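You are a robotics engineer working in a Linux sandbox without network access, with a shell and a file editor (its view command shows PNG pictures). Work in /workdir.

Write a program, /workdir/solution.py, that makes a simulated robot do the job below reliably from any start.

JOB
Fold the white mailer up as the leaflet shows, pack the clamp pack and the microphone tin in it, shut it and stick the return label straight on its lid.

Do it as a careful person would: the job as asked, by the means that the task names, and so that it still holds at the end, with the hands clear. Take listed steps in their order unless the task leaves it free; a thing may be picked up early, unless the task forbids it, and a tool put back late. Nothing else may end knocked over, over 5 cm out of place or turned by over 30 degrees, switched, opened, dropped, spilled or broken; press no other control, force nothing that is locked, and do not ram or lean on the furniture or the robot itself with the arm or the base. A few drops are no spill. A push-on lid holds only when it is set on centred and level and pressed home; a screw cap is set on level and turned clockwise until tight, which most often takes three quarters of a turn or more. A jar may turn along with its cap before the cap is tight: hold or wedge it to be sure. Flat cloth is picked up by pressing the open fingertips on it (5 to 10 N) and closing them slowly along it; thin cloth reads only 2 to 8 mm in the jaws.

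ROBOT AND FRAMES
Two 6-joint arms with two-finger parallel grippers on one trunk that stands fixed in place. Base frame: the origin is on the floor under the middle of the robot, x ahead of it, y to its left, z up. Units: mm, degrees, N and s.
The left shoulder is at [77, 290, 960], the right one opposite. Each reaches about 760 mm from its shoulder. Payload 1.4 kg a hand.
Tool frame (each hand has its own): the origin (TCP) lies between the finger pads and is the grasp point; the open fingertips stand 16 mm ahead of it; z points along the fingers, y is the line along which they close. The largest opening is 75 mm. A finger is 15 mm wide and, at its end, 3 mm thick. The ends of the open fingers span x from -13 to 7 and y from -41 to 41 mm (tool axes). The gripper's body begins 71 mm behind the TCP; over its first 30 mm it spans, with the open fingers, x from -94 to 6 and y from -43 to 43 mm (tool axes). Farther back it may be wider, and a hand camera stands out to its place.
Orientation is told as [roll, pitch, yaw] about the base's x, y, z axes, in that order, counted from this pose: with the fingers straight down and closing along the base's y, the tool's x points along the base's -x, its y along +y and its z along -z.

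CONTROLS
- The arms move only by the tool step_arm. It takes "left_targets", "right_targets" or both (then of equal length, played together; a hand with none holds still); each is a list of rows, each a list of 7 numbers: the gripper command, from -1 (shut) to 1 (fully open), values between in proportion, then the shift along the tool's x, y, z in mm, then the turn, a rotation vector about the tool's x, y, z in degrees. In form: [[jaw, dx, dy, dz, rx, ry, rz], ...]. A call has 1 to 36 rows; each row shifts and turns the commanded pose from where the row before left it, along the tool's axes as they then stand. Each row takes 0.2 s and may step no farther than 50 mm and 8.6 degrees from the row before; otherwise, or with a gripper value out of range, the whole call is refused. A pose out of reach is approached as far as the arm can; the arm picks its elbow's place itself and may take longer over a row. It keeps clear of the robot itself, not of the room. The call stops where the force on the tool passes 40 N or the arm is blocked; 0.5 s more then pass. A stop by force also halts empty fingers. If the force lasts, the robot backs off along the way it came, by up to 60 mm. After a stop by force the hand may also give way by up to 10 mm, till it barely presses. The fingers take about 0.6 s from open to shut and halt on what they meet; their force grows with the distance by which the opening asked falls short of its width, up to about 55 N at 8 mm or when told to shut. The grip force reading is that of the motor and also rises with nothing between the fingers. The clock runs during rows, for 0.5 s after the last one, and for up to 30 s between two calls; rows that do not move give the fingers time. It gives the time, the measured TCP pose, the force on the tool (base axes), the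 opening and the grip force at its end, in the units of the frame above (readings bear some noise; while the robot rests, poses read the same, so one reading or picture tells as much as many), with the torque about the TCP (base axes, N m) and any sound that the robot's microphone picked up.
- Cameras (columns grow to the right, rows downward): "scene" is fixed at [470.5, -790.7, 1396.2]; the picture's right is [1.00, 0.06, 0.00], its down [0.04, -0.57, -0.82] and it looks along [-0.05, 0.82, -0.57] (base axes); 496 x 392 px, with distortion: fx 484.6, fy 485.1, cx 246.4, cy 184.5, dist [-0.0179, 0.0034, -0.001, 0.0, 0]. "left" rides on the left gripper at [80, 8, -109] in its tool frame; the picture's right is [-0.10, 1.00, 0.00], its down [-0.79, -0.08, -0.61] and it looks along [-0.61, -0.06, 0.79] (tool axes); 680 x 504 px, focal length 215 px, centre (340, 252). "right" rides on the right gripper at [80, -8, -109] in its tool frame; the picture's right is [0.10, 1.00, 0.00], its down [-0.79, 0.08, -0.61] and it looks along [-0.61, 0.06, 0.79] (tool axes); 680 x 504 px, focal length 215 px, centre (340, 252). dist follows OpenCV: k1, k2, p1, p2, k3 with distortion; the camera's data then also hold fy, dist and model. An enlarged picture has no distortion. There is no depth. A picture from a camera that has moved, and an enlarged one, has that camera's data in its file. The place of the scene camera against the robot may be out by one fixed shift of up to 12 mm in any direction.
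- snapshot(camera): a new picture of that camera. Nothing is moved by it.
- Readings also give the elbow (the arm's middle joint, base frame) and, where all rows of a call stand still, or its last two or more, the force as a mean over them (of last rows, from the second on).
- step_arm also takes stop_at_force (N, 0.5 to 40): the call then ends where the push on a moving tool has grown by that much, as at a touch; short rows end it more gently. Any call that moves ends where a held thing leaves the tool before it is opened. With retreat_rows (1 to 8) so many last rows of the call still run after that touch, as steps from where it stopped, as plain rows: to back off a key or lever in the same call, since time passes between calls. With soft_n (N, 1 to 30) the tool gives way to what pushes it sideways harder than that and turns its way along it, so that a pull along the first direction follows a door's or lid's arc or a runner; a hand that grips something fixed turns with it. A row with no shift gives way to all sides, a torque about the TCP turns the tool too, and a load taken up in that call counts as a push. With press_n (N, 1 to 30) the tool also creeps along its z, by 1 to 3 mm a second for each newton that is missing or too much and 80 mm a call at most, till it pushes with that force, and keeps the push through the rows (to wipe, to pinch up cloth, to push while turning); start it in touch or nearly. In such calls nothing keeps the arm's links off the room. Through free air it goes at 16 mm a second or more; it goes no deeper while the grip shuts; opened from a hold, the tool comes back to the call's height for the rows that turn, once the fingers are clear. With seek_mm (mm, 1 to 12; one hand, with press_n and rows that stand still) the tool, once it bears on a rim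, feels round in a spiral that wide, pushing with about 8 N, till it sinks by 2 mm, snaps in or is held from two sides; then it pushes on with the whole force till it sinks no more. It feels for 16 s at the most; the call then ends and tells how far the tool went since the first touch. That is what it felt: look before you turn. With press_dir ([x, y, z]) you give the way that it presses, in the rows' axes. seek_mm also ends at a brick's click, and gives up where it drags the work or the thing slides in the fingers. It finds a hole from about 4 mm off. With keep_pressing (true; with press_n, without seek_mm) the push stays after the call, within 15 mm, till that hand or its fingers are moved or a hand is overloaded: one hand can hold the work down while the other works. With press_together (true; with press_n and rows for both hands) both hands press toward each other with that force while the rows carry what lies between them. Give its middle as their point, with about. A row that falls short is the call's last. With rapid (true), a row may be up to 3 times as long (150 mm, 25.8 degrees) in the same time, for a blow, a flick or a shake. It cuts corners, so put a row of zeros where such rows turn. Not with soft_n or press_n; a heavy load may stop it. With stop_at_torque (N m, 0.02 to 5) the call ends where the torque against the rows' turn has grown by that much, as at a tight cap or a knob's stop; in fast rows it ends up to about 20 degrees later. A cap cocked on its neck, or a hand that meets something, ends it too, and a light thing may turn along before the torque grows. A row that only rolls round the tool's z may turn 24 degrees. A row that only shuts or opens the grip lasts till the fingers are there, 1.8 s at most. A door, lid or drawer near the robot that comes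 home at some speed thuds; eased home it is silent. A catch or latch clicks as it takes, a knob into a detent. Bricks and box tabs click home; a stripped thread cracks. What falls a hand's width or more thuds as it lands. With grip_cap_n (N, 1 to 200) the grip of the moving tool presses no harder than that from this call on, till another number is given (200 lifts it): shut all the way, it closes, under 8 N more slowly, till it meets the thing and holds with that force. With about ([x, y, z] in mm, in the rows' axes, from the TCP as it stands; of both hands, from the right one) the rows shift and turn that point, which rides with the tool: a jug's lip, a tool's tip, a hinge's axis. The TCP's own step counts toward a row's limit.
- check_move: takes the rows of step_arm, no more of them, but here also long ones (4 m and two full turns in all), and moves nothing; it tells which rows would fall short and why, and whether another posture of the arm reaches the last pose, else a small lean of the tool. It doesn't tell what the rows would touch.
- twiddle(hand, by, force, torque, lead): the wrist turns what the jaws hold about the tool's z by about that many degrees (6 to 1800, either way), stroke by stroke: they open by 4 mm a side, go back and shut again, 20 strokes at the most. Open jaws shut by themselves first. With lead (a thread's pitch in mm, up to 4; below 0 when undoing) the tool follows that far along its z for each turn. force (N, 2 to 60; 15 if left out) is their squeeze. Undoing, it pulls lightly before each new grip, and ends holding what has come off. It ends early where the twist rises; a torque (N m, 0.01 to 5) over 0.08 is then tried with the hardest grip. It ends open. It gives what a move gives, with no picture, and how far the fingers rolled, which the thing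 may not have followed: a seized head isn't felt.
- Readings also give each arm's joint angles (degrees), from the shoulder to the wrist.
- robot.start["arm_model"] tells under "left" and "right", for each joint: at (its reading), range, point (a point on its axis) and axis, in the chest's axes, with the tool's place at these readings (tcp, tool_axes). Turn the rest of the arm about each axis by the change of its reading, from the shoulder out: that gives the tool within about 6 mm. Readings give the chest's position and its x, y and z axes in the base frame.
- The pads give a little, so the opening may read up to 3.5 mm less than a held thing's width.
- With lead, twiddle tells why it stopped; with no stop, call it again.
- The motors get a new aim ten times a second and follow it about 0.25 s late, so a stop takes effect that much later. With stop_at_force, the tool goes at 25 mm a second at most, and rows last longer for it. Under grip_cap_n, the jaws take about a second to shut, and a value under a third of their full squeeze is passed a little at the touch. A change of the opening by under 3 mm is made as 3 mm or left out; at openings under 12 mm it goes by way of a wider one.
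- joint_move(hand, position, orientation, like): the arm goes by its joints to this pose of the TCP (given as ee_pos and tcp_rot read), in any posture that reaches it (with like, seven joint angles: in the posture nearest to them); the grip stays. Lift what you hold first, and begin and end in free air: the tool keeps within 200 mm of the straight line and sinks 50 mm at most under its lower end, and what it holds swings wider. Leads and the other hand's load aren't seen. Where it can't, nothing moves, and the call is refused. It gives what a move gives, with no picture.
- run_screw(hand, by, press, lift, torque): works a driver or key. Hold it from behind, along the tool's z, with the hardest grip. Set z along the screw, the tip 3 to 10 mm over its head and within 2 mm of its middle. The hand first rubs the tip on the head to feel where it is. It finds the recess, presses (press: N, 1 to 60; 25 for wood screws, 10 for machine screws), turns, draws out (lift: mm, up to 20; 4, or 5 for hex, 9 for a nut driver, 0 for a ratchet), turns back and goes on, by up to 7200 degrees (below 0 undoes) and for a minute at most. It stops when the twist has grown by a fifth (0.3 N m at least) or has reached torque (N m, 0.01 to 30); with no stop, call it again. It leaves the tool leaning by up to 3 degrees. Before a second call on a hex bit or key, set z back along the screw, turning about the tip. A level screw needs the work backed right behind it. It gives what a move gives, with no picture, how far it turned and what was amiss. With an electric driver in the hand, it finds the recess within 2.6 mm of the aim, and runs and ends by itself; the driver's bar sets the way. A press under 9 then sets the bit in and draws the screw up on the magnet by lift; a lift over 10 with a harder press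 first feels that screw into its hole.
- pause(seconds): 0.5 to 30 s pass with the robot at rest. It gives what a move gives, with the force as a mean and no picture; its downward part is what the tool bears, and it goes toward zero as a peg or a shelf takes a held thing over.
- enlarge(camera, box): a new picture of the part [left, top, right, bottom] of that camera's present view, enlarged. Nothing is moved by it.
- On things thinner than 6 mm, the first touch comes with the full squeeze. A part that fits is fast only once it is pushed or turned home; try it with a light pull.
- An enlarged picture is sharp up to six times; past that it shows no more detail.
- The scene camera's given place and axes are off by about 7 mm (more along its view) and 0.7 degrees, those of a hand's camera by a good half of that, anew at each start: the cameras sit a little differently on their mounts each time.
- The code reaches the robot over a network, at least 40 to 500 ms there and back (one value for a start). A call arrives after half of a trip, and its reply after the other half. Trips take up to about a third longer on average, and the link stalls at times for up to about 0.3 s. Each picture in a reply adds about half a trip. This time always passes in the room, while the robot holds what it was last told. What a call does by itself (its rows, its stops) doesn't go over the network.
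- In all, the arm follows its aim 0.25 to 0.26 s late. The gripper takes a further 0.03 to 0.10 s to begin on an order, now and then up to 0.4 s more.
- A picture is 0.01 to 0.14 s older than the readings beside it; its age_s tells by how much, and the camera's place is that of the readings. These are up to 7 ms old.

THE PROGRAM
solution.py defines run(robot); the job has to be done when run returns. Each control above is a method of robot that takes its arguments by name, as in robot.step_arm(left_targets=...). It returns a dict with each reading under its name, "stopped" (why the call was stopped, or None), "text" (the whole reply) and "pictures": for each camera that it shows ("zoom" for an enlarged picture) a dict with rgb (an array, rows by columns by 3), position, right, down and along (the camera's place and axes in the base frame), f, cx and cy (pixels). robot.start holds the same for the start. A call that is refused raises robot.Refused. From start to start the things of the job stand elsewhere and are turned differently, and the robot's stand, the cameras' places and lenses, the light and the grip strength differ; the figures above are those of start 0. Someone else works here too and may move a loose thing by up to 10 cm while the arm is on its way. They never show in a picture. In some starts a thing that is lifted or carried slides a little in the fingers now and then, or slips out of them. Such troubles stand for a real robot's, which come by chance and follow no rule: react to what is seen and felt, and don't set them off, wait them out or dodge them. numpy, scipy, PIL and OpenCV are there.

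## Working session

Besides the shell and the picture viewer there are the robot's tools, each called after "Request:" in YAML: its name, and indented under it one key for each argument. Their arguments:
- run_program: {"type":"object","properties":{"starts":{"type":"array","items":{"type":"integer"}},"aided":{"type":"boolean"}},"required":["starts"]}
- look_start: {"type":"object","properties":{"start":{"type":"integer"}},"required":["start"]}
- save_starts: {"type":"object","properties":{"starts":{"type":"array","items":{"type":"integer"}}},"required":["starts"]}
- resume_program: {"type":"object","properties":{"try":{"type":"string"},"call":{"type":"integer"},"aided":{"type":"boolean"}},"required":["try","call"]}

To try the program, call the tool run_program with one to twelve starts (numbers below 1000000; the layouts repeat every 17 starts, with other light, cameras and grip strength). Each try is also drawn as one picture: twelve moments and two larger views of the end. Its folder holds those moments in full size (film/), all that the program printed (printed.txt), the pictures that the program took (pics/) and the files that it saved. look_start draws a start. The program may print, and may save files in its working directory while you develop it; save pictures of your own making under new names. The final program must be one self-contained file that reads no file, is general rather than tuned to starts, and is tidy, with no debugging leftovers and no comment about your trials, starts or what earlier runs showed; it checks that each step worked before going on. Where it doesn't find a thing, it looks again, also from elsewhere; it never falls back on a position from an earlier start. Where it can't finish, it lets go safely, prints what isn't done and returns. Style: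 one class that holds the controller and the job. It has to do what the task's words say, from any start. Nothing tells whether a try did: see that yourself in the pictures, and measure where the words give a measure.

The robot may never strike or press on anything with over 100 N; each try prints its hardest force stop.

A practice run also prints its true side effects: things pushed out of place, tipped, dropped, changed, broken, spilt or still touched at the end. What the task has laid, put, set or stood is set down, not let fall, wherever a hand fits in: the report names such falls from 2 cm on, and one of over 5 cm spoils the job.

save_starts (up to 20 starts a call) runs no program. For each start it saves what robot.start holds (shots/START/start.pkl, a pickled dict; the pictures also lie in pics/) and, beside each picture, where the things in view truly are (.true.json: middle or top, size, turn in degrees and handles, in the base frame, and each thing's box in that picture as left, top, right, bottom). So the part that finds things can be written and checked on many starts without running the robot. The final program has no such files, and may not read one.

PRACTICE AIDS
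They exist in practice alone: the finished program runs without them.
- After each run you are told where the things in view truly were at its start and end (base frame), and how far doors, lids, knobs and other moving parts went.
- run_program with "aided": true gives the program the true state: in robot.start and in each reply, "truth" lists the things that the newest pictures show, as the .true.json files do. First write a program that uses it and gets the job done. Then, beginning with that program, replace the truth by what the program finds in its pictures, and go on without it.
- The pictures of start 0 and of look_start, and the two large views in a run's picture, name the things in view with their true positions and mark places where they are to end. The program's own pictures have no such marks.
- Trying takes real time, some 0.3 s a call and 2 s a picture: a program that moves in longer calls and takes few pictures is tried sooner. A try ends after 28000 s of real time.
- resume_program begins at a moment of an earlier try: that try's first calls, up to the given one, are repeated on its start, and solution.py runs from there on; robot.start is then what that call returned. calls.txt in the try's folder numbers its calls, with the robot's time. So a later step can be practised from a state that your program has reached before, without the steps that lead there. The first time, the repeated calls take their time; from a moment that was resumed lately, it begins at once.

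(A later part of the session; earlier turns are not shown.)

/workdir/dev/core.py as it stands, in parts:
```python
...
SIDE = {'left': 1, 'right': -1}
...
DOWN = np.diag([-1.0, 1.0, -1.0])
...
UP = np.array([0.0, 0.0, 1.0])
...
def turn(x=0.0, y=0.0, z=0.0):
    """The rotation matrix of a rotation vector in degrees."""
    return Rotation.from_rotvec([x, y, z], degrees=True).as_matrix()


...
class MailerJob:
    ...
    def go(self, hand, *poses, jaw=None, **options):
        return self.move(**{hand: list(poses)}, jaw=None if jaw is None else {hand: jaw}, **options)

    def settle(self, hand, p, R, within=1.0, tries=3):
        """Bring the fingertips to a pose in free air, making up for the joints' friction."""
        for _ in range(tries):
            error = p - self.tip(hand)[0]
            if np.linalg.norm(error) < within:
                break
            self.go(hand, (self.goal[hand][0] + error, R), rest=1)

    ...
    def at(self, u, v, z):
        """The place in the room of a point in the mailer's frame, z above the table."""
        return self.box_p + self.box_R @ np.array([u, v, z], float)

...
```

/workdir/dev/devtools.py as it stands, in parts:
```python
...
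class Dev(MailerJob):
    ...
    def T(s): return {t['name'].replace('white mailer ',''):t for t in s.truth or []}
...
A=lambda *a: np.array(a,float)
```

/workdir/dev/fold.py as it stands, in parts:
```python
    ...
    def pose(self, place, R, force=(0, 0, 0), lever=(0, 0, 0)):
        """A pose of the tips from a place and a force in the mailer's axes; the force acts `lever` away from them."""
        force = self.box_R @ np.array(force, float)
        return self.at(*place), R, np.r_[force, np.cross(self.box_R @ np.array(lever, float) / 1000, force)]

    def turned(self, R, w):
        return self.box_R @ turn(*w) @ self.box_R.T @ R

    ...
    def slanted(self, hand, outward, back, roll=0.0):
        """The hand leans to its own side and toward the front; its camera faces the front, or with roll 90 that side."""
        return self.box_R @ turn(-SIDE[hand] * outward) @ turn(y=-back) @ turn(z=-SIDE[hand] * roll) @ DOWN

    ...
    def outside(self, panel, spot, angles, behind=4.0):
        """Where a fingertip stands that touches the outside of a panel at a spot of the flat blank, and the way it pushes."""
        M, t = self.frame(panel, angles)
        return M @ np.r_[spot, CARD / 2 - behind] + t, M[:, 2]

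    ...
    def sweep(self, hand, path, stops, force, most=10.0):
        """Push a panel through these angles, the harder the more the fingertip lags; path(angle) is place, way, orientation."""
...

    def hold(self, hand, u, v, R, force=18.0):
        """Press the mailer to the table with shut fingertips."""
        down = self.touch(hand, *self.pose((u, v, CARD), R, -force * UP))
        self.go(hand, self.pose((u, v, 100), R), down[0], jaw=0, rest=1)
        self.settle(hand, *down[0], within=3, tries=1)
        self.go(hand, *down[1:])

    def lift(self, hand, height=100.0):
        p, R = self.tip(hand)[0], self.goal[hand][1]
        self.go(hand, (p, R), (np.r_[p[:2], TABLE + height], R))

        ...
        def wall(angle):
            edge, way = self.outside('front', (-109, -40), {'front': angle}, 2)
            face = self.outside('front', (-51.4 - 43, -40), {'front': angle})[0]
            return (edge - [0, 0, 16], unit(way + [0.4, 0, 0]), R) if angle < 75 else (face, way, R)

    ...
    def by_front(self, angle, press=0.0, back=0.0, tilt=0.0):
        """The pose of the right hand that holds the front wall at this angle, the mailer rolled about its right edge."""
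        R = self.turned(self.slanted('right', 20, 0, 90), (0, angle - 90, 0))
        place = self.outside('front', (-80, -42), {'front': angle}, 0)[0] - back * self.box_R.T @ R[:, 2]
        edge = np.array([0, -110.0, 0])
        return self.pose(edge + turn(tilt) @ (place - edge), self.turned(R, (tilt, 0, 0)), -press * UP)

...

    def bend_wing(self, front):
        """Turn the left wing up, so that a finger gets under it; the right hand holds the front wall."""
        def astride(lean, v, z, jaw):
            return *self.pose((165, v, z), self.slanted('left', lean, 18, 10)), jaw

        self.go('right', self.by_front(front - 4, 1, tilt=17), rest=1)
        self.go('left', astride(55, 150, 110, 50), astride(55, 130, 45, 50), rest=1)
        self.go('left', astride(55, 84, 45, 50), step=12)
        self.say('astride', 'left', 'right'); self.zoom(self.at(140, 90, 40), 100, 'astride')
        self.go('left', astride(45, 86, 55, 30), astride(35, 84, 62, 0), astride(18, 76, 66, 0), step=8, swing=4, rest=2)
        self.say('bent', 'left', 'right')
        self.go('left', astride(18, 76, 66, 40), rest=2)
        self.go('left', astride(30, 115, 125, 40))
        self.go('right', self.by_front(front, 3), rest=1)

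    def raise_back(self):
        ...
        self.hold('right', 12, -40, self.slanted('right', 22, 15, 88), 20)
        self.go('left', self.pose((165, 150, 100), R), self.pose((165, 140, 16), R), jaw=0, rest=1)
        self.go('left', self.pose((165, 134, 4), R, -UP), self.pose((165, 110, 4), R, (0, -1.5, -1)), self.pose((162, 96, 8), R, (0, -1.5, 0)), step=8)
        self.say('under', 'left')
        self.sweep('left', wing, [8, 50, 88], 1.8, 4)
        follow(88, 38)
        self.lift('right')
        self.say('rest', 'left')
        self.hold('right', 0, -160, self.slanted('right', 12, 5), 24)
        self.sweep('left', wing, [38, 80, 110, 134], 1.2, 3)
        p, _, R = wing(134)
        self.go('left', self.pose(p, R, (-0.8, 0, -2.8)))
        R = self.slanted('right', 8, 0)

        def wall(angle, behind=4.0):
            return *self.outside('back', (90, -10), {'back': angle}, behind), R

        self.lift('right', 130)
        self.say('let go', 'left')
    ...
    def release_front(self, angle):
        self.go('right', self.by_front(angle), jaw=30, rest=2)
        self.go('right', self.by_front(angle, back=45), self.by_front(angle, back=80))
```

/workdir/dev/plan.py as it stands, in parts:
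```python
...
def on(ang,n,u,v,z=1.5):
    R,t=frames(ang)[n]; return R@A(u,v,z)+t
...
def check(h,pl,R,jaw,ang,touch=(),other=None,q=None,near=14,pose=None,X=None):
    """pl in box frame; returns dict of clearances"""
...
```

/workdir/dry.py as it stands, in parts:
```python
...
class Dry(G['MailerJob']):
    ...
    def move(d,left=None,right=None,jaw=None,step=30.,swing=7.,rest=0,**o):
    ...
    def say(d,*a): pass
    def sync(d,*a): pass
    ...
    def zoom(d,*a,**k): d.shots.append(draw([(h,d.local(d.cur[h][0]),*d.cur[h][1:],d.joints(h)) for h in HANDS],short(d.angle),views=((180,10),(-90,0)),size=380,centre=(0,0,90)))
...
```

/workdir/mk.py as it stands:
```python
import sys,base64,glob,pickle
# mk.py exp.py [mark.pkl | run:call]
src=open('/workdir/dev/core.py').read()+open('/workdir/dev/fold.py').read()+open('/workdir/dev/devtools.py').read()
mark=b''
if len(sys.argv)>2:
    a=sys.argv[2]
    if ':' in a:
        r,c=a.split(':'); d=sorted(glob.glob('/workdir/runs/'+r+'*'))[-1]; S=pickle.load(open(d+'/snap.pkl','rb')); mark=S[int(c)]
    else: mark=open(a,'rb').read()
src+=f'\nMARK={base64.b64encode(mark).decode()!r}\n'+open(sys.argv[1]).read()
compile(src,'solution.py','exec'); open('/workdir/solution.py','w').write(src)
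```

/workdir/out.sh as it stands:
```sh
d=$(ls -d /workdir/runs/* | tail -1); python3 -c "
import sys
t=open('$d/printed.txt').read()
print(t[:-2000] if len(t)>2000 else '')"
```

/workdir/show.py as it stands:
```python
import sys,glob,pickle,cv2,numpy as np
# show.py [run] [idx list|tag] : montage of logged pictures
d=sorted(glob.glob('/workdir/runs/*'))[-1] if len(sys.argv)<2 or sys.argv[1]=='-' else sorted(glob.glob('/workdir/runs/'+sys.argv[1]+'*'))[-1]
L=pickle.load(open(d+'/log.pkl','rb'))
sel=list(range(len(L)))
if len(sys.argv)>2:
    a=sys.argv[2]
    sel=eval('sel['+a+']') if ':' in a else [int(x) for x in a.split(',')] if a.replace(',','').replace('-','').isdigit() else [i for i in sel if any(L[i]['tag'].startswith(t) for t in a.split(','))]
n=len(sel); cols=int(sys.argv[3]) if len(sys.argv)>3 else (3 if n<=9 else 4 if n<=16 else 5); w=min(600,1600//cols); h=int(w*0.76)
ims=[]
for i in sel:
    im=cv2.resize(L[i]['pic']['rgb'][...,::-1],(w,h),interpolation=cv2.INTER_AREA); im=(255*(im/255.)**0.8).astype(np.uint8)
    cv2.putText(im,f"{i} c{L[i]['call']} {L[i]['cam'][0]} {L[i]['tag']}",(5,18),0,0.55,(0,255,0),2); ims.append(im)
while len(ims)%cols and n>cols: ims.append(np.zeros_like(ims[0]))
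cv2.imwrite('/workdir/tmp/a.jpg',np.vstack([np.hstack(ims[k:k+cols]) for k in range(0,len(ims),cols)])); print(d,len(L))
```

Request:
resume_program:
  try: "045_start0"
  call: 69
  aided: true

```text
start 0: the program ran to its end; ended at 209 s after 37 calls; force stops 0; side effects: none; picture: runs/050_start0/film.png
truly, at the start (base frame, mm): white mailer middle [432.0, -7.0, 741.0], turned -121.0 degrees; clamp pack middle [454.0, 276.0, 752.0], turned -25.0 degrees; white mailer inside top [435.0, -9.0, 743.0], turned -121.0 degrees; microphone tin middle [500.0, 360.0, 752.0], turned -29.0 degrees; return label middle [460.0, -315.0, 815.0], turned -101.0 degrees; white mailer left front ear middle [417.0, 122.0, 741.0], turned to -0.0 degrees (shut 90.0, open 0.0); white mailer front wall middle [364.0, 35.0, 741.0], turned to 0.0 degrees (shut 90.0, open 0.0); white mailer right front ear middle [312.0, -54.0, 741.0], turned to -0.0 degrees (shut 90.0, open 0.0); white mailer right wall top middle [358.0, -130.0, 741.0], turned to -0.0 degrees (shut 90.0, open 0.0); white mailer right inner wall middle [342.0, -156.0, 741.0], turned to -0.0 degrees (shut 90.0, open 0.0); white mailer left outer wall middle [490.0, 89.0, 741.0], turned to -0.0 degrees (shut 90.0, open 0.0); white mailer right outer wall middle [374.0, -103.0, 741.0], turned to -0.0 degrees (shut 90.0, open 0.0); white mailer left wall top middle [506.0, 117.0, 741.0], turned to -0.0 degrees (shut 90.0, open 0.0); white mailer left inner wall middle [522.0, 143.0, 741.0], turned to -0.0 degrees (shut 90.0, open 0.0); white mailer right back ear middle [446.0, -135.0, 741.0], turned to 0.0 degrees (shut 90.0, open 0.0); loan tray middle [477.0, 318.0, 744.0], turned -29.0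 degrees
truly, at the end (base frame, mm): white mailer middle [380.0, 11.0, 741.0], turned -91.0 degrees; clamp pack middle [453.0, 277.0, 752.0], turned -26.0 degrees; white mailer inside top [384.0, 11.0, 743.0], turned -91.0 degrees; microphone tin middle [500.0, 361.0, 752.0], turned -30.0 degrees; return label middle [460.0, -315.0, 815.0], turned -101.0 degrees; white mailer back wall middle [460.0, 9.0, 742.0], turned to 0.1 degrees (shut 90.0, open 0.0); white mailer right back ear middle [456.0, -93.0, 742.0], turned to 1.2 degrees (shut 90.0, open 0.0); white mailer lid middle [538.0, 8.0, 742.0], turned to -0.1 degrees (shut 90.0, open 0.0); white mailer right lid wing middle [536.0, -85.0, 742.0], turned to 1.2 degrees (shut 90.0, open 0.0); white mailer right outer wall middle [377.0, -101.0, 742.0], turned to 0.1 degrees (shut 90.0, open 0.0); white mailer left back ear middle [460.0, 112.0, 742.0], turned to 1.2 degrees (shut 90.0, open 0.0); white mailer front wall middle [318.0, 13.0, 768.0], turned to 68.0 degrees (shut 90.0, open 0.0); white mailer left lid wing middle [540.0, 98.0, 751.0], turned to 27.1 degrees (shut 90.0, open 0.0); white mailer left inner wall middle [384.0, 186.0, 743.0], turned to 0.0 degrees (shut 90.0, open 0.0); white mailer right wall top middle [376.0, -133.0, 742.0], turned to -0.2 degrees (shut 90.0, open 0.0); white mailer left outer wall middle [382.0, 123.0, 742.0], turned to 0.7 degrees (shut 90.0, open 0.0)
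truly, parts that move: white mailer left front ear turns from 90 (shut) to 0 (open) degrees: -0 at the start, -0 to 0.1 on the way, 0.1 at the end; white mailer front wall turns from 90 (shut) to 0 (open) degrees: 0 at the start, 0 to 68 on the way, 68 at the end; white mailer right front ear turns from 90 (shut) to 0 (open) degrees: -0 at the start, -0.1 to 0.4 on the way, -0.1 at the end; white mailer right wall top turns from 90 (shut) to 0 (open) degrees: -0 at the start, -0.2 to 8.3 on the way, -0.2 at the end; white mailer right inner wall turns from 90 (shut) to 0 (open) degrees: -0 at the start, -0 to 3.9 on the way, 0.2 at the end; white mailer left outer wall turns from 90 (shut) to 0 (open) degrees: -0 at the start, -0 to 1.3 on the way, 0.7 at the end; white mailer right outer wall turns from 90 (shut) to 0 (open) degrees: -0 at the start, -0 to 2.8 on the way, 0.1 at the end; white mailer left wall top turns from 90 (shut) to 0 (open) degrees: -0 at the start, -0 to 0.1 on the way, 0.1 at the end
 73 astride L(168.1,83.0,52.9) d(-3,1,-8) r(0,1,0) F(-4,1,2) w50 R(-61.2,-54.2,46.3) d(-3,1,-0) r(1,1,0) F(-1,1,3) w2 F=62 Ro=3 Rt=8 Ri=2 |box 5,-2,30 y1 t13
 75 bent L(162.9,68.1,73.2) d(2,8,-7) r(2,-1,-2) F(-5,0,0) w4 R(-60.1,-52.2,47.9) d(-4,-1,-2) r(0,1,0) F(-0,2,2) w2 F=63 lid=3 Ro=3 Rt=7 Ri=4 Lw=59 |box 7,-1,32 y0 t14
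 80 down F=68 LBe=1 Rt=1 Ri=1 Lw=28 |box 3,6,2 y0 t0
 85 under L(160.2,95.3,5.3) d(2,1,3) r(1,-0,0) F(4,2,-2) w0 F=68 LBe=1 RBe=1 Rt=1 Ri=1 Lw=30 |box 1,5,1 y1 t0
 86 sweep 50 1.8N lag -2 L(110.9,92.2,87.2) d(5,3,2) r(1,-1,0) F(3,-0,-2) w0 F=68 LBe=1 RBe=1 Lo=1 Rt=1 Ri=1 Lw=27 |box 1,5,1 y1 t0
 87 sweep 88 1.3N lag -6 L(42.4,94.3,104.7) d(6,1,6) r(0,-2,-0) F(3,-0,-1) w0 F=68 LBe=1 RBe=1 Lo=1 Rt=1 Ri=1 |box 1,5,1 y1 t0
 89 rest L(130.2,93.6,78.1) d(2,2,-4) r(0,0,0) F(-4,-0,1) w0 F=68 LBe=1 RBe=1 Lo=1 Rt=1 Lw=27 |box 2,5,1 y1 t0
 93 sweep 80 1.2N lag -2 L(60.9,93.8,105.5) d(2,2,4) r(0,-2,-0) F(3,1,-1) w0 LBe=1 RBe=1 Lo=1 Lw=27 |box 2,5,2 y1 t0
 94 sweep 110 0.9N lag -4 L(5.2,95.5,96.1) d(2,0,5) r(-1,-2,-0) F(3,0,-1) w0 F=68 LBe=1 RBe=1 Lo=1 |box 2,5,2 y1 t0
 95 sweep 134 0.2N lag 3 L(-27.2,95.9,77.3) d(-2,-0,-3) r(-1,0,-0) F(-0,-0,2) w0 F=68 LBe=1 RBe=1 Lo=1 |box 2,5,2 y1 t0
 96 sweep 134 0.8N lag -2 L(-30.8,96.4,74.2) d(2,-1,1) r(-1,-0,-0) F(-2,-1,1) w0 F=68 LBe=1 RBe=1 Lo=1 |box 2,5,2 y1 t0
 98 let go L(-33.8,99.0,66.4) d(5,-3,8) r(-2,-1,-0) F(-2,0,0) w0 F=68 LBe=1 Lo=1 |box 2,5,2 y1 t0
100 pressed L(-33.8,98.9,66.4) d(5,-3,8) r(-2,-1,-0) F(-0,-0,1) w0 R(-7.5,-28.2,4.2) d(29,18,22) r(4,-6,-1) F(3,1,6) w0 F=68 LBe=1 RBe=1 Lo=1 |box 1,5,1 y1 t0
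102 flat R(-11.2,-29.6,1.4) d(29,20,20) r(5,-6,-1) F(7,1,16) w0 F=68 LBe=1 RBe=1 Lo=1 |box 1,5,1 y1 t0
103 flat R(-12.5,-30.4,0.4) d(31,20,21) r(5,-6,-1) F(8,1,19) w0 F=68 LBe=1 RBe=1 Lo=1 |box 1,5,1 y1 t0
104 flat R(-12.6,-30.4,0.4) d(31,20,21) r(5,-6,-1) F(8,0,20) w0 F=68 LBe=1 RBe=1 Lo=1 |box 1,5,1 y1 t0
105 rest R(69.4,-9.6,42.6) d(1,-0,-2) r(-0,0,0) F(-1,1,0) w0 F=68 LBe=1 RBe=1 Lo=1 Lw=27 Rw=1 |box 2,5,1 y1 t0
```

```bash
cd /workdir && sh out.sh
```

```text
 73 astri
```

```bash
cd /workdir && python3 - <<'E'
s=open('dev/fold.py').read()
a=s.index("    def bend_wing(self"); b=s.index("        self.hold('right', 0, -160")
s=s[:a]+'''    def by_wing(self, angle, wing, force=0.0, back=0.0):
        """The pose of the left hand that holds the left wing, with the back wall and the wing at these angles."""
        place = self.outside('left wing', (165, 92), {'back': angle, 'left wing': wing}, 0)[0]
        R = self.turned(self.slanted('left', 90 - wing, 4), (0, -angle, 0))
        return self.pose(place - back * self.box_R.T @ R[:, 2], R, force * turn(y=-angle) @ UP)

    def lift_back(self, front):
        """Crease the back wall, lifting it by the left wing; the right hand comes holding the front wall."""
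        def astride(lean, v, z, jaw):
            return *self.pose((165, v, z), self.slanted('left', lean, 4)), jaw

        self.go('right', self.by_front(front - 4, 1, tilt=17), rest=1)
        self.go('left', astride(55, 150, 110, 50), astride(55, 130, 42, 50), rest=1)
        self.go('left', astride(55, 84, 42, 50), step=12)
        self.say('astride', 'left')
        self.go('left', astride(50, 84, 52, 0), step=3, rest=3)
        self.say('pinched', 'left')
        self.move([self.by_wing(0, 42)], [self.by_front(front, 3)], step=10, swing=4, rest=1)
        self.release_front(front); self.say('down', 'left'); self.sync()
        self.hold('right', 12, -40, self.slanted('right', 22, 15, 88), 20)
        self.go('left', *[self.by_wing(a, 42 - a / 6, 2) for a in np.linspace(0, 78, 9)], rest=1)
        self.say('lifted', 'left', 'right')
        self.go('left', *[self.by_wing(a, 29) for a in np.linspace(70, 38, 4)])
        self.go('left', jaw=30, rest=2)
        self.go('left', self.by_wing(38, 29, back=60))
        self.lift('right')
        self.say('rest', 'left')

    def raise_back(self):
        def wing(angle, v=66.0, behind=6.0):
            return *self.outside('lid', (160, v), {'back': angle}, behind), self.slanted('left', 64, 4)

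        R = wing(0)[2]
'''+s[b:]
s=s.replace("        self.sweep('left', wing, [38, 80, 110, 134], 1.2, 3)","        self.go('left', *[self.pose(wing(36, v, 25)[0], R) for v in (150, 90)], jaw=0)\n        self.say('behind', 'left')\n        self.sweep('left', wing, [36, 80, 110, 134], 1.2, 3)")
open('dev/fold.py','w').write(s)
E
cat > dev/e29.py <<'E'
def experiment(s):
    s.angle={'front':68}
    s.box_p,s.box_R=A(345,5,740),turn(z=4); s.go('right',s.by_front(68,1),step=10,rest=1); s.sync()
    s.lift_back(68); s.sync()
    s.raise_back()
    s.zoom(s.at(0,0,60),200,'back')
E
python3 dry.py dev/e29.py 390 5 0; python3 mk.py dev/e29.py 045:69
```

```text
1 __init__:14 ljoint=13
2 __init__:14 rjoint=11
3 :704 rboard=11
4 lift_back:564 rboard=5
8 lift_back:570 rboard=5
UNREACHABLE left lift_back:573 8
UNREACHABLE left lift_back:575 0
calls 32
```

```bash
cd /workdir && cat > tmp/p3.py <<'E'
exec(open('/workdir/dev/plan.py').read())
sl=lambda h,o,b,r=0:s.box_R@turn(-SIDE[h]*o)@turn(y=-b)@turn(z=-SIDE[h]*r)@DOWN
for x0,y0,yaw in ((370,5,0),(370,5,15),(370,60,0),(370,-50,0)):
  s.box_p=A(x0,y0,740); s.box_R=turn(z=yaw)
  for b,w in ((4,30),(4,42),(4,55),(15,42)):
    out=[]; q=None
    for B in (0,25,50,65,78):
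        ang={'B':B,'F':68,'Lw':w}; R=s.box_R@turn(y=-B)@s.box_R.T@sl('left',90-w,b)
        c=check('left',on(ang,'Lw',165,92),R,3,ang,touch=('Lw','lid'),q=q); q=c['q']; out.append(f"j{c['joint']:.0f} c{c['card']:.0f} t{c['table']:.0f} b{c['board']:.0f}")
    print(x0,y0,yaw,(b,w),' | '.join(out),q)
E
python3 tmp/p3.py
```

```text
370 5 0 (4, 30) j29 c39 t4 b266 | j32 c39 t41 b227 | j34 c35 t35 b169 | j18 c26 t26 b120 | j-24 c16 t15 b74 [  8.9  40.5 146.8 -88.   39.1   7.8]
370 5 0 (4, 42) j42 c39 t21 b263 | j45 c39 t64 b219 | j45 c39 t52 b159 | j19 c37 t37 b99 | j-36 c21 t21 b44 [ 15.4  36.6 154.  -88.   57.5   6.3]
370 5 0 (4, 55) j43 c39 t29 b262 | j61 c39 t71 b209 | j42 c39 t68 b153 | j23 c28 t47 b84 | j-38 c8 t26 b23 [ 24.9  33.6 158.2 -88.   79.9   5.8]
370 5 0 (15, 42) j46 c37 t20 b242 | j50 c37 t44 b192 | j19 c27 t27 b117 | j-42 c12 t12 b63 | j-177 c-3 t-3 b-6 [ 15.3  47.1 162.7 -88.   58.9  12.6]
370 5 15 (4, 30) j33 c39 t4 b213 | j40 c39 t41 b175 | j24 c35 t35 b107 | j2 c26 t26 b57 | j-97 c16 t15 b8 [ 14.5  38.3 163.4 -88.   59.6   9. ]
370 5 15 (4, 42) j45 c39 t21 b213 | j53 c39 t64 b172 | j29 c39 t52 b105 | j8 c37 t37 b49 | j-98 c21 t21 b1 [ 24.6  35.1 167.  -88.   81.6   8.3]
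370 5 15 (4, 55) j58 c39 t29 b216 | j56 c39 t71 b169 | j30 c39 t68 b112 | j17 c28 t47 b53 | j-66 c8 t26 b2 [ 36.4  32.6 164.9 -88.  106.2   8.6]
370 5 15 (15, 42) j52 c37 t20 b198 | j42 c37 t44 b144 | j6 c27 t27 b60 | j-110 c12 t12 b1 | j-228 c-3 t-3 b-12 [ 25.6  45.2 175.  -88.   84.2   9.4]
370 60 0 (4, 30) j28 c39 t4 b266 | j28 c39 t41 b232 | j27 c35 t35 b174 | j23 c26 t26 b123 | j-19 c16 t15 b74 [ -1.9  40.  147.5 -88.   28.4   6.6]
370 60 0 (4, 42) j40 c39 t21 b263 | j41 c39 t64 b219 | j42 c39 t52 b163 | j22 c37 t37 b99 | j-36 c21 t21 b43 [  3.5  36.1 156.1 -88.   45.6   4.9]
370 60 0 (4, 55) j40 c39 t29 b262 | j57 c39 t71 b209 | j39 c39 t68 b154 | j22 c28 t47 b84 | j-53 c8 t26 b21 [ 12.5  32.8 162.7 -88.   67.5   4.4]
370 60 0 (15, 42) j43 c37 t20 b242 | j44 c37 t44 b196 | j21 c27 t27 b117 | j-44 c12 t12 b61 | j-178 c-3 t-3 b-8 [  2.9  47.3 164.7 -88.   46.4  14.4]
370 -50 0 (4, 30) j32 c39 t4 b266 | j36 c39 t41 b221 | j39 c35 t35 b166 | j17 c26 t26 b120 | j-18 c16 t15 b75 [ 19.   41.3 143.5 -88.   49.3   8.6]
370 -50 0 (4, 42) j43 c39 t21 b263 | j50 c39 t64 b219 | j44 c39 t52 b159 | j20 c37 t37 b98 | j-21 c21 t21 b46 [ 26.1  37.6 149.1 -88.   68.1   7.3]
370 -50 0 (4, 55) j44 c39 t29 b262 | j65 c39 t71 b209 | j47 c39 t68 b152 | j25 c28 t47 b85 | j-11 c8 t26 b26 [ 35.3  34.8 151.3 -88.   90.1   6.9]
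370 -50 0 (15, 42) j49 c37 t20 b242 | j56 c37 t44 b190 | j20 c27 t27 b116 | j-27 c12 t12 b65 | j-158 c-3 t-3 b3 [ 26.4  48.  156.1 -88.   70.2  11.2]
```

```bash
cd /workdir && python3 - <<'E'
s=open('dev/fold.py').read()
s=s.replace("R = self.turned(self.slanted('left', 90 - wing, 4), (0, -angle, 0))","R = self.turned(self.slanted('left', 90 - wing, 4), (0, -min(angle, 62), 0))")
s=s.replace("self.by_wing(a, 42 - a / 6, 2) for a in np.linspace(0, 78, 9)","self.by_wing(a, 42, 2) for a in np.linspace(0, 74, 9)").replace("self.by_wing(a, 29) for a in np.linspace(70, 38, 4)","self.by_wing(a, 30) for a in np.linspace(62, 36, 4)").replace("self.by_wing(38, 29, back=60)","self.by_wing(36, 30, back=60)")
open('dev/fold.py','w').write(s)
E
sed -i 's/A(345,5,740),turn(z=4)/A(362,5,740),turn(z=0)/' dev/e29.py; python3 dry.py dev/e29.py 390 5 0; python3 mk.py dev/e29.py 045:69
```

```text
1 __init__:14 ljoint=13
2 __init__:14 rjoint=11
calls 32
```

Request:
resume_program:
  try: "045_start0"
  call: 69
  aided: true

```text
start 0: the program ran to its end; ended at 205 s after 33 calls; force stops 0; side effects: none; picture: runs/051_start0/film.png
truly, at the start (base frame, mm): white mailer middle [432.0, -7.0, 741.0], turned -121.0 degrees; clamp pack middle [454.0, 276.0, 752.0], turned -25.0 degrees; white mailer inside top [435.0, -9.0, 743.0], turned -121.0 degrees; microphone tin middle [500.0, 360.0, 752.0], turned -29.0 degrees; return label middle [460.0, -315.0, 815.0], turned -101.0 degrees; white mailer left front ear middle [417.0, 122.0, 741.0], turned to -0.0 degrees (shut 90.0, open 0.0); white mailer front wall middle [364.0, 35.0, 741.0], turned to 0.0 degrees (shut 90.0, open 0.0); white mailer right front ear middle [312.0, -54.0, 741.0],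 turned to -0.0 degrees (shut 90.0, open 0.0); white mailer right wall top middle [358.0, -130.0, 741.0], turned to -0.0 degrees (shut 90.0, open 0.0); white mailer right inner wall middle [342.0, -156.0, 741.0], turned to -0.0 degrees (shut 90.0, open 0.0); white mailer left outer wall middle [490.0, 89.0, 741.0], turned to -0.0 degrees (shut 90.0, open 0.0); white mailer right outer wall middle [374.0, -103.0, 741.0], turned to -0.0 degrees (shut 90.0, open 0.0); white mailer left wall top middle [506.0, 117.0, 741.0], turned to -0.0 degrees (shut 90.0, open 0.0); white mailer left inner wall middle [522.0, 143.0, 741.0], turned to -0.0 degrees (shut 90.0, open 0.0); white mailer right back ear middle [446.0, -135.0, 741.0], turned to 0.0 degrees (shut 90.0, open 0.0); loan tray middle [477.0, 318.0, 744.0], turned -29.0 degrees
truly, at the end (base frame, mm): white mailer middle [374.0, 13.0, 742.0], turned -88.0 degrees; clamp pack middle [453.0, 277.0, 752.0], turned -26.0 degrees; white mailer inside top [378.0, 13.0, 743.0], turned -88.0 degrees; microphone tin middle [500.0, 361.0, 752.0], turned -30.0 degrees; return label middle [460.0, -315.0, 815.0], turned -101.0 degrees; white mailer back wall middle [452.0, 15.0, 754.0], turned to 26.0 degrees (shut 90.0, open 0.0); white mailer lid middle [522.0, 18.0, 788.0], turned to -0.3 degrees (shut 90.0, open 0.0); white mailer right back ear middle [454.0, -87.0, 754.0], turned to 1.3 degrees (shut 90.0, open 0.0); white mailer right lid wing middle [526.0, -75.0, 789.0], turned to 1.3 degrees (shut 90.0, open 0.0); white mailer right outer wall middle [378.0, -99.0, 742.0], turned to 0.6 degrees (shut 90.0, open 0.0); white mailer left back ear middle [447.0, 118.0, 753.0], turned to -0.0 degrees (shut 90.0,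 open 0.0); white mailer left lid wing middle [516.0, 109.0, 795.0], turned to 21.1 degrees (shut 90.0, open 0.0); white mailer front wall middle [312.0, 11.0, 768.0], turned to 68.0 degrees (shut 90.0, open 0.0); white mailer tuck flap middle [589.0, 20.0, 820.0], turned to -0.0 degrees (shut 90.0, open 0.0); white mailer left inner wall middle [368.0, 187.0, 742.0], turned to 0.3 degrees (shut 90.0, open 0.0); white mailer left front ear middle [309.0, 113.0, 767.0], turned to 0.0 degrees (shut 90.0, open 0.0)
truly, parts that move: white mailer left front ear turns from 90 (shut) to 0 (open) degrees: -0 at the start, -0 to 0.1 on the way, 0 at the end; white mailer front wall turns from 90 (shut) to 0 (open) degrees: 0 at the start, 0 to 70.4 on the way, 68 at the end; white mailer right front ear turns from 90 (shut) to 0 (open) degrees: -0 at the start, -0 to 0.3 on the way, 0 at the end; white mailer right wall top turns from 90 (shut) to 0 (open) degrees: -0 at the start, -0.2 to 8.6 on the way, -0 at the end; white mailer right inner wall turns from 90 (shut) to 0 (open) degrees: -0 at the start, -0 to 3.4 on the way, 0.3 at the end; white mailer left outer wall turns from 90 (shut) to 0 (open) degrees: -0 at the start, -0 to 0.4 on the way, 0.4 at the end; white mailer right outer wall turns from 90 (shut) to 0 (open) degrees: -0 at the start, -0.4 to 2.8 on the way, 0.6 at the end; white mailer left wall top turns from 90 (shut) to 0 (open) degrees: -0 at the start, -0 to 0.3 on the way, 0.3 at the end
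 73 astride L(162.6,82.9,39.3) d(2,1,3) r(0,-0,0) F(-0,1,0) w50 F=63 Ro=3 Rt=8 Ri=2 |box 6,-1,32 y1 t14
 74 pinched L(161.2,78.3,53.6) d(4,6,-2) r(2,-1,0) F(-1,-1,-1) w2 F=63 B=-4 lid=3 Ro=3 Rt=7 Ri=3 Lw=25 |box 5,-1,31 y1 t13
 77 down L(161.0,82.5,19.2) d(4,4,-4) r(1,-0,1) F(-2,1,1) w2 F=68 lid=1 Ro=2 Rt=1 Lw=39 |box 3,5,5 y1 t2
 81 lifted L(72.2,90.5,106.5) d(-3,-4,8) r(-0,-1,-1) F(5,-1,-5) w2 R(2.0,-39.0,1.7) d(10,-1,1) r(-0,-2,-1) F(-1,-0,21) w0 F=68 B=66 lid=-5 RBe=1 Ro=1 Rt=1 Lw=39 Rw=1 |box -6,7,3 y6 t1
 85 rest L(119.0,140.4,93.2) d(-3,1,5) r(-0,-0,-0) F(1,0,-3) w30 F=68 B=28 RBe=1 Ro=1 Rt=1 Lw=21 |box 0,6,2 y2 t0
 89 behind L(152.0,88.1,39.1) d(2,2,6) r(0,-1,0) F(7,0,-4) w0 B=28 RBe=1 Lw=21 |box 1,5,2 y1 t0
 90 sweep 80 1.2N lag -5 L(70.3,65.1,103.2) d(6,1,4) r(0,-2,1) F(4,1,-1) w0 B=26 RBe=1 Lw=21 |box 1,6,2 y1 t0
 91 sweep 110 0.2N lag -2 L(19.0,65.9,101.6) d(1,0,4) r(0,-1,0) F(4,2,-3) w0 B=26 RBe=1 Lw=21 |box 1,6,2 y1 t0
 92 sweep 134 0.0N lag 1 L(-18.7,65.3,83.6) d(-1,1,0) r(0,-0,0) F(2,0,-1) w0 F=68 RBe=1 |box 1,6,2 y1 t0
 94 let go L(-22.1,68.3,75.6) d(2,-2,8) r(-2,-1,-0) F(0,1,1) w0 F=68 B=26 |box 1,6,2 y1 t0
 96 pressed L(-22.8,68.1,75.4) d(3,-2,8) r(-2,-1,-0) F(-0,-1,2) w0 R(-7.6,-29.3,4.5) d(29,19,22) r(4,-6,-1) F(4,1,6) w0 F=68 B=26 RBe=1 Ro=1 |box 0,5,1 y1 t0
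 98 flat R(-11.4,-30.5,1.8) d(30,21,20) r(5,-6,-1) F(7,1,16) w0 F=68 B=26 RBe=1 Ro=1 |box 0,5,1 y1 t0
 99 flat R(-13.1,-31.1,1.0) d(31,21,20) r(5,-6,-1) F(8,1,18) w0 F=68 B=26 RBe=1 Ro=1 |box 0,5,1 y1 t0
100 flat R(-13.2,-31.1,1.0) d(31,21,20) r(5,-6,-1) F(8,0,20) w0 F=68 B=26 RBe=1 Ro=1 |box 0,5,1 y1 t0
101 rest R(70.5,-10.4,42.0) d(-0,0,-1) r(0,0,0) F(-5,-1,1) w0 F=68 B=26 RBe=1 Lw=21 Rw=1 |box 0,7,2 y1 t0
```

```bash
cd /workdir && sh out.sh
```

```text
(no output)
```

```bash
cd /workdir && cat > dev/e30.py <<'E'
def experiment(s):
    R=s.slanted('left',64,4); s.zoom(s.at(130,80,50),110,'0')
    for a,v in ((28,70),(36,66),(46,66),(58,66),(70,66)):
        p,way=s.outside('lid',(160,v),{'back':a},6)
        s.go('left',s.pose(p,R,1.2*way),step=15,rest=1); s.say(str(a),'left')
        if a in (36,58): s.zoom(s.at(130,80,50),110,str(a))
E
python3 mk.py dev/e30.py 051:89
```

```text
(no output)
```

Request:
resume_program:
  try: "051_start0"
  call: 89
  aided: true

```text
start 0: the program ran to its end; ended at 181 s after 8 calls; force stops 0; side effects: ml box right inner is still touched; ml box left dust is still touched; picture: runs/052_start0/film.png
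truly, at the start (base frame, mm): white mailer middle [432.0, -7.0, 741.0], turned -121.0 degrees; clamp pack middle [454.0, 276.0, 752.0], turned -25.0 degrees; white mailer inside top [435.0, -9.0, 743.0], turned -121.0 degrees; microphone tin middle [500.0, 360.0, 752.0], turned -29.0 degrees; return label middle [460.0, -315.0, 815.0], turned -101.0 degrees; white mailer left front ear middle [417.0, 122.0, 741.0], turned to -0.0 degrees (shut 90.0, open 0.0); white mailer front wall middle [364.0, 35.0, 741.0], turned to 0.0 degrees (shut 90.0, open 0.0); white mailer right front ear middle [312.0, -54.0, 741.0], turned to -0.0 degrees (shut 90.0, open 0.0); white mailer right wall top middle [358.0, -130.0, 741.0], turned to -0.0 degrees (shut 90.0, open 0.0); white mailer right inner wall middle [342.0, -156.0, 741.0], turned to -0.0 degrees (shut 90.0, open 0.0); white mailer left outer wall middle [490.0, 89.0, 741.0], turned to -0.0 degrees (shut 90.0, open 0.0); white mailer right outer wall middle [374.0, -103.0, 741.0], turned to -0.0 degrees (shut 90.0, open 0.0); white mailer left wall top middle [506.0, 117.0, 741.0], turned to -0.0 degrees (shut 90.0, open 0.0); white mailer left inner wall middle [522.0, 143.0, 741.0], turned to -0.0 degrees (shut 90.0, open 0.0); white mailer right back ear middle [446.0, -135.0, 741.0], turned to 0.0 degrees (shut 90.0, open 0.0); loan tray middle [477.0, 318.0, 744.0], turned -29.0 degrees
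truly, at the end (base frame, mm): white mailer middle [374.0, 7.0, 777.0], turned -88.0 degrees; clamp pack middle [453.0, 277.0, 752.0], turned -26.0 degrees; white mailer inside top [378.0, 7.0, 779.0], turned -88.0 degrees; microphone tin middle [500.0, 361.0, 752.0], turned -30.0 degrees; return label middle [460.0, -315.0, 815.0], turned -101.0 degrees; white mailer right inner wall middle [381.0, -163.0, 741.0], turned to 6.5 degrees (shut 90.0, open 0.0); white mailer right wall top middle [380.0, -132.0, 742.0], turned to 6.4 degrees (shut 90.0, open 0.0); white mailer left back ear middle [445.0, 105.0, 818.0], turned to 0.0 degrees (shut 90.0, open 0.0); white mailer left lid wing middle [510.0, 83.0, 862.0], turned to 22.3 degrees (shut 90.0, open 0.0); white mailer right outer wall middle [379.0, -101.0, 749.0], turned to 2.5 degrees (shut 90.0, open 0.0); white mailer right front ear middle [317.0, -101.0, 774.0], turned to 0.1 degrees (shut 90.0, open 0.0); white mailer right back ear middle [453.0, -93.0, 764.0], turned to 1.4 degrees (shut 90.0, open 0.0); white mailer left outer wall middle [370.0, 115.0, 807.0], turned to 0.1 degrees (shut 90.0, open 0.0); white mailer back wall middle [450.0, 6.0, 792.0], turned to 31.6 degrees (shut 90.0, open 0.0); white mailer left wall top middle [369.0, 145.0, 816.0], turned to -0.0 degrees (shut 90.0, open 0.0); white mailer lid middle [517.0, -2.0, 832.0], turned to 0.6 degrees (shut 90.0, open 0.0)
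truly, parts that move: white mailer left front ear turns from 90 (shut) to 0 (open) degrees: -0 at the start, -0 to 0.1 on the way, 0.1 at the end; white mailer front wall turns from 90 (shut) to 0 (open) degrees: 0 at the start, 0 to 70.4 on the way, 68.3 at the end; white mailer right front ear turns from 90 (shut) to 0 (open) degrees: -0 at the start, -0 to 0.3 on the way, 0.1 at the end; white mailer right wall top turns from 90 (shut) to 0 (open) degrees: -0 at the start, -0.2 to 8.6 on the way, 6.4 at the end; white mailer right inner wall turns from 90 (shut) to 0 (open) degrees: -0 at the start, -0 to 6.5 on the way, 6.5 at the end; white mailer left outer wall turns from 90 (shut) to 0 (open) degrees: -0 at the start, -0 to 0.4 on the way, 0.1 at the end; white mailer right outer wall turns from 90 (shut) to 0 (open) degrees: -0 at the start, -0 to 2.8 on the way, 2.5 at the end; white mailer left wall top turns from 90 (shut) to 0 (open) degrees: -0 at the start, -0 to -0 on the way, -0 at the end
 91 28 L(148.1,70.5,45.5) d(2,-1,2) r(1,-1,0) F(4,1,-2) w0 B=28 RBe=1 Ro=2 Lw=24 |box 1,5,7 y1 t3
 92 36 L(140.1,66.1,59.7) d(3,-0,1) r(1,-1,0) F(4,1,-1) w0 B=32 RBe=1 Ro=2 Rt=2 Ri=1 Lw=26 |box 1,5,11 y1 t5
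 94 46 L(127.1,65.6,74.8) d(4,0,1) r(1,-1,0) F(-1,0,-1) w0 B=37 lid=1 RBe=1 Ro=2 Rt=2 Ri=2 Lw=28 |box 1,5,15 y1 t7
 95 58 L(110.8,66.9,87.1) d(3,-1,3) r(1,-1,0) F(5,2,-2) w0 B=40 lid=1 RBe=1 Ro=2 Rt=4 Ri=4 Lw=23 |box 1,4,24 y1 t10
 97 70 L(90.6,66.9,98.8) d(4,-1,3) r(0,-1,-0) F(3,1,-2) w0 B=32 RBe=1 Ro=2 Rt=6 Ri=6 Lw=22 |box 0,1,37 y1 t15
```

```bash
cd /workdir && python3 show.py - 0:3 3
```

```text
/workdir/runs/052_start0 3
```

View /workdir/tmp/a.jpg

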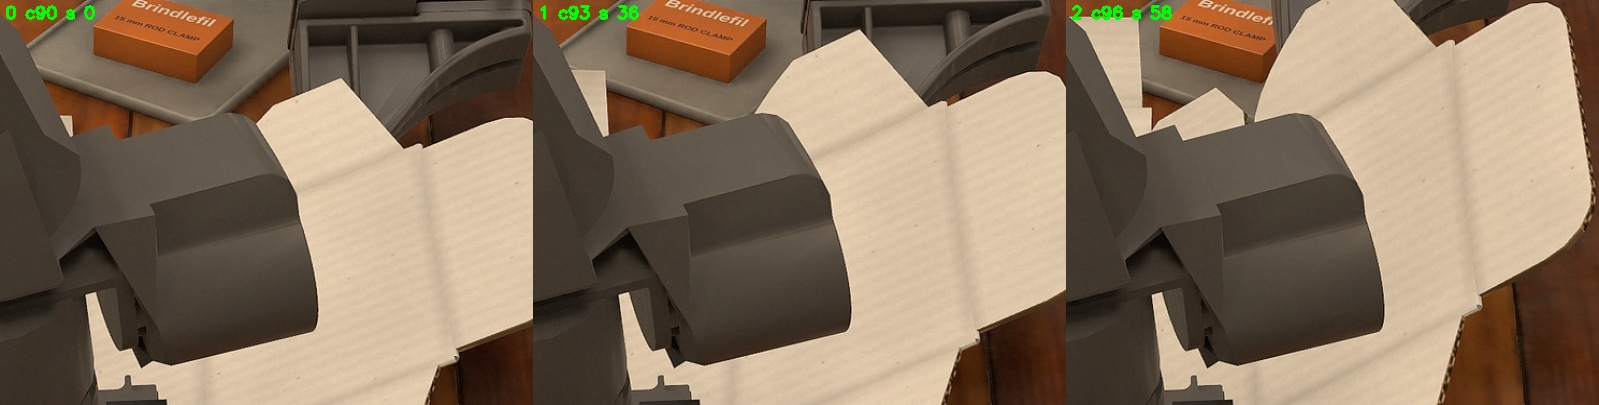

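```bash
cd /workdir && python3 - <<'E'
s=open('dev/fold.py').read()
s=s.replace("self.hold('right', 12, -40, self.slanted('right', 22, 15, 88), 20)","self.hold('right', 8, 0, self.slanted('right', 22, 18, 88), 20)")
s=s.replace("        self.go('left', self.by_wing(36, 30, back=60))\n        self.lift('right')\n","        self.go('left', self.by_wing(36, 30, back=50))\n")
a=s.index("        self.hold('right', 0, -160"); b=s.index("        p, _, R = wing(134)")
s=s[:a]+'''        self.go('left', *[self.pose(wing(28, v, 25)[0], R) for v in (150, 90)], jaw=0)
        self.sweep('left', wing, [28, 65, 100], 1.8, 3)
        self.go('left', *[self.pose(wing(a)[0], R) for a in np.linspace(100, 40, 6)], step=20)
        self.lift('right')
        self.say('rest', 'left'); self.sync()
        self.hold('right', 0, -174, self.slanted('right', 0, 5), 24, jaw=45)
        self.sweep('left', wing, [40, 80, 110, 134], 1.2, 3)
'''+s[b:]
s=s.replace("def hold(self, hand, u, v, R, force=18.0):","def hold(self, hand, u, v, R, force=18.0, jaw=0.0):").replace("down[0], jaw=0, rest=1)\n        self.settle(hand, *down[0], within=3","down[0], jaw=jaw, rest=1)\n        self.settle(hand, *down[0], within=3")
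open('dev/fold.py','w').write(s)
E
python3 dry.py dev/e29.py 390 5 0; python3 mk.py dev/e29.py 045:69
```

```text
1 __init__:14 ljoint=13
2 __init__:14 rjoint=11
12 lift_back hold:451 rbody:F=14
19 raise_back sweep:437 larm=6
20 raise_back:587 larm=8
calls 35
```

Request:
resume_program:
  try: "045_start0"
  call: 69
  aided: true

```text
start 0: the program ran to its end; ended at 212 s after 37 calls; force stops 0; side effects: ml box on the floor; picture: runs/053_start0/film.png
truly, at the start (base frame, mm): white mailer middle [432.0, -7.0, 741.0], turned -121.0 degrees; clamp pack middle [454.0, 276.0, 752.0], turned -25.0 degrees; white mailer inside top [435.0, -9.0, 743.0], turned -121.0 degrees; microphone tin middle [500.0, 360.0, 752.0], turned -29.0 degrees; return label middle [460.0, -315.0, 815.0], turned -101.0 degrees; white mailer left front ear middle [417.0, 122.0, 741.0], turned to -0.0 degrees (shut 90.0, open 0.0); white mailer front wall middle [364.0, 35.0, 741.0], turned to 0.0 degrees (shut 90.0, open 0.0); white mailer right front ear middle [312.0, -54.0, 741.0], turned to -0.0 degrees (shut 90.0, open 0.0); white mailer right wall top middle [358.0, -130.0, 741.0], turned to -0.0 degrees (shut 90.0, open 0.0); white mailer right inner wall middle [342.0, -156.0, 741.0], turned to -0.0 degrees (shut 90.0, open 0.0); white mailer left outer wall middle [490.0, 89.0, 741.0], turned to -0.0 degrees (shut 90.0, open 0.0); white mailer right outer wall middle [374.0, -103.0, 741.0], turned to -0.0 degrees (shut 90.0, open 0.0); white mailer left wall top middle [506.0, 117.0, 741.0], turned to -0.0 degrees (shut 90.0, open 0.0); white mailer left inner wall middle [522.0, 143.0, 741.0], turned to -0.0 degrees (shut 90.0, open 0.0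); white mailer right back ear middle [446.0, -135.0, 741.0], turned to 0.0 degrees (shut 90.0, open 0.0); loan tray middle [477.0, 318.0, 744.0], turned -29.0 degrees
truly, at the end (base frame, mm): white mailer middle [270.0, 40.0, 51.0], turned -87.0 degrees; clamp pack middle [453.0, 277.0, 752.0], turned -26.0 degrees; microphone tin middle [500.0, 361.0, 752.0], turned -30.0 degrees; return label middle [460.0, -315.0, 815.0], turned -101.0 degrees; loan tray middle [476.0, 320.0, 744.0], turned -30.0 degrees; label feeder middle [500.0, -323.0, 777.0], turned -101.0 degrees; white plug middle [719.0, -205.0, 746.0], turned -179.0 degrees; leaflet middle [807.0, 113.0, 873.0], turned -70.0 degrees; white plug middle [761.0, -205.0, 746.0], turned -179.0 degrees; yellow plug middle [799.0, -203.0, 746.0], turned -178.0 degrees; white lead middle [740.0, -326.0, 743.0]; yellow plug middle [841.0, -203.0, 746.0], turned -178.0 degrees
truly, parts that move: white mailer left front ear turns from 90 (shut) to 0 (open) degrees: -0 at the start, -0 to 0.1 on the way, 0.1 at the end; white mailer front wall turns from 90 (shut) to 0 (open) degrees: 0 at the start, 0 to 70.6 on the way, 68.2 at the end; white mailer right front ear turns from 90 (shut) to 0 (open) degrees: -0 at the start, -0 to 0.4 on the way, -0 at the end; white mailer right wall top turns from 90 (shut) to 0 (open) degrees: -0 at the start, -0.2 to 8.7 on the way, -0.1 at the end; white mailer right inner wall turns from 90 (shut) to 0 (open) degrees: -0 at the start, -0 to 3.1 on the way, 0.2 at the end; white mailer left outer wall turns from 90 (shut) to 0 (open) degrees: -0 at the start, -0 to 0.4 on the way, 0.2 at the end; white mailer right outer wall turns from 90 (shut) to 0 (open) degrees: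 -0 at the start, -0.1 to 2.8 on the way, -0.1 at the end; white mailer left wall top turns from 90 (shut) to 0 (open) degrees: -0 at the start, -0 to -0 on the way, -0 at the end
 73 astride L(162.9,82.9,38.0) d(2,1,4) r(0,-1,0) F(5,1,-1) w50 F=62 Ro=3 Rt=9 Ri=2 |box 6,-1,32 y1 t13
 74 pinched L(162.0,78.8,54.5) d(3,5,-2) r(2,-1,-0) F(-2,-1,-0) w2 F=62 B=-3 lid=2 Ro=3 Rt=7 Ri=3 Lw=25 |box 4,0,31 y2 t13
 77 down L(161.1,82.7,18.9) d(4,4,-4) r(1,-0,0) F(-2,1,1) w2 F=68 Ro=2 Rt=1 Lw=39 |box 2,5,5 y1 t2
 81 lifted L(73.5,88.2,107.1) d(-4,-1,7) r(-1,-0,-1) F(6,-3,-6) w2 R(-0.3,1.0,2.1) d(8,-1,1) r(-0,-2,-1) F(-1,-1,21) w0 F=68 B=72 lid=-9 RBe=1 Ro=1 Lw=41 |box -1,7,1 y4 t0
 84 rest L(121.6,132.5,90.0) d(-2,-0,5) r(-0,-0,-0) F(1,-0,-2) w30 F=68 B=31 RBe=1 Ro=1 Rt=1 Lw=22 |box -1,7,1 y3 t0
 86 sweep 65 1.8N lag -0 L(100.2,67.7,92.2) d(3,-2,5) r(0,-1,0) F(4,1,-2) w0 F=68 B=63 lid=4 RBe=1 Lw=24 |box 1,5,1 y1 t0
 87 sweep 100 1.8N lag 6 L(45.6,67.8,103.9) d(-7,-2,6) r(-1,1,-1) F(7,1,-2) w0 F=68 B=94 lid=2 flap=-3 RBe=1 Lw=22 |box 1,5,1 y1 t0
 88 sweep 100 2.8N lag 4 L(43.9,67.4,103.7) d(-5,-1,6) r(-1,1,-1) F(7,1,-2) w0 F=68 B=96 flap=-4 RBe=1 Lw=22 |box 1,5,1 y1 t0
 90 rest L(139.2,64.6,70.8) d(-1,1,-4) r(-0,1,-0) F(-4,-1,1) w0 F=68 B=49 lid=1 flap=-1 RBe=1 Lw=22 Rw=1 |box 1,5,1 y1 t0
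 94 sweep 80 1.2N lag -2 L(73.7,66.4,102.9) d(3,-0,5) r(0,-1,0) F(5,0,-3) w0 B=78 lid=2 flap=-1 RBe=1 Ro=1 Lw=22 |box 0,4,4 y1 t1
 95 sweep 110 0.9N lag 1 L(21.7,67.1,102.8) d(-2,-1,3) r(0,0,-0) F(5,1,-2) w0 B=106 lid=4 flap=-1 RBe=1 Lw=22 |box 0,4,2 y1 t0
 96 sweep 134 1.0N lag 2 L(-17.5,65.3,84.4) d(-2,1,-1) r(0,0,-0) F(3,0,2) w0 lid=4 Lw=22 Rw=1 |box 0,4,2 y1 t0
 98 let go L(-20.5,66.4,80.3) d(1,-0,3) r(-1,-0,-0) F(1,1,1) w0 F=68 B=132 lid=4 flap=-1 Lw=22 Rw=1 |box 0,4,2 y2 t0
   ! 100 heard: thud, thud
100 pressed L(-21.0,66.5,79.5) d(1,-0,4) r(-1,-0,-0) F(1,1,0) w0 R(-8.9,-28.4,1.8) d(31,18,25) r(5,-6,-1) F(3,1,6) w0  |box -142,25,-617 y4 t99
102 flat R(-11.3,-28.9,-0.0) d(29,19,21) r(5,-6,-1) F(7,2,15) w0  |box -101,36,-689 y2 t74
103 flat R(-13.6,-30.4,-1.5) d(32,20,23) r(5,-6,-1) F(9,4,17) w0  |box -101,36,-689 y2 t74
104 flat R(-13.6,-30.4,-1.5) d(32,20,23) r(5,-6,-1) F(8,3,17) w0  |box -101,36,-689 y2 t74
105 rest R(69.5,-10.5,43.4) d(1,0,-3) r(0,0,0) F(-8,-2,1) w0  |box -101,36,-689 y2 t74
```

```bash
cd /workdir && sh out.sh
```

```text
 73 astride L(162.9,82.9,38.0) d(2,1,4) r(0,-1,0) F(5,1,-1) w50 F=62 Ro=3 Rt=9 Ri=2 |box 6,-1,32 y1 t13
 74 pinched L(162.0,78.8,54.5
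```

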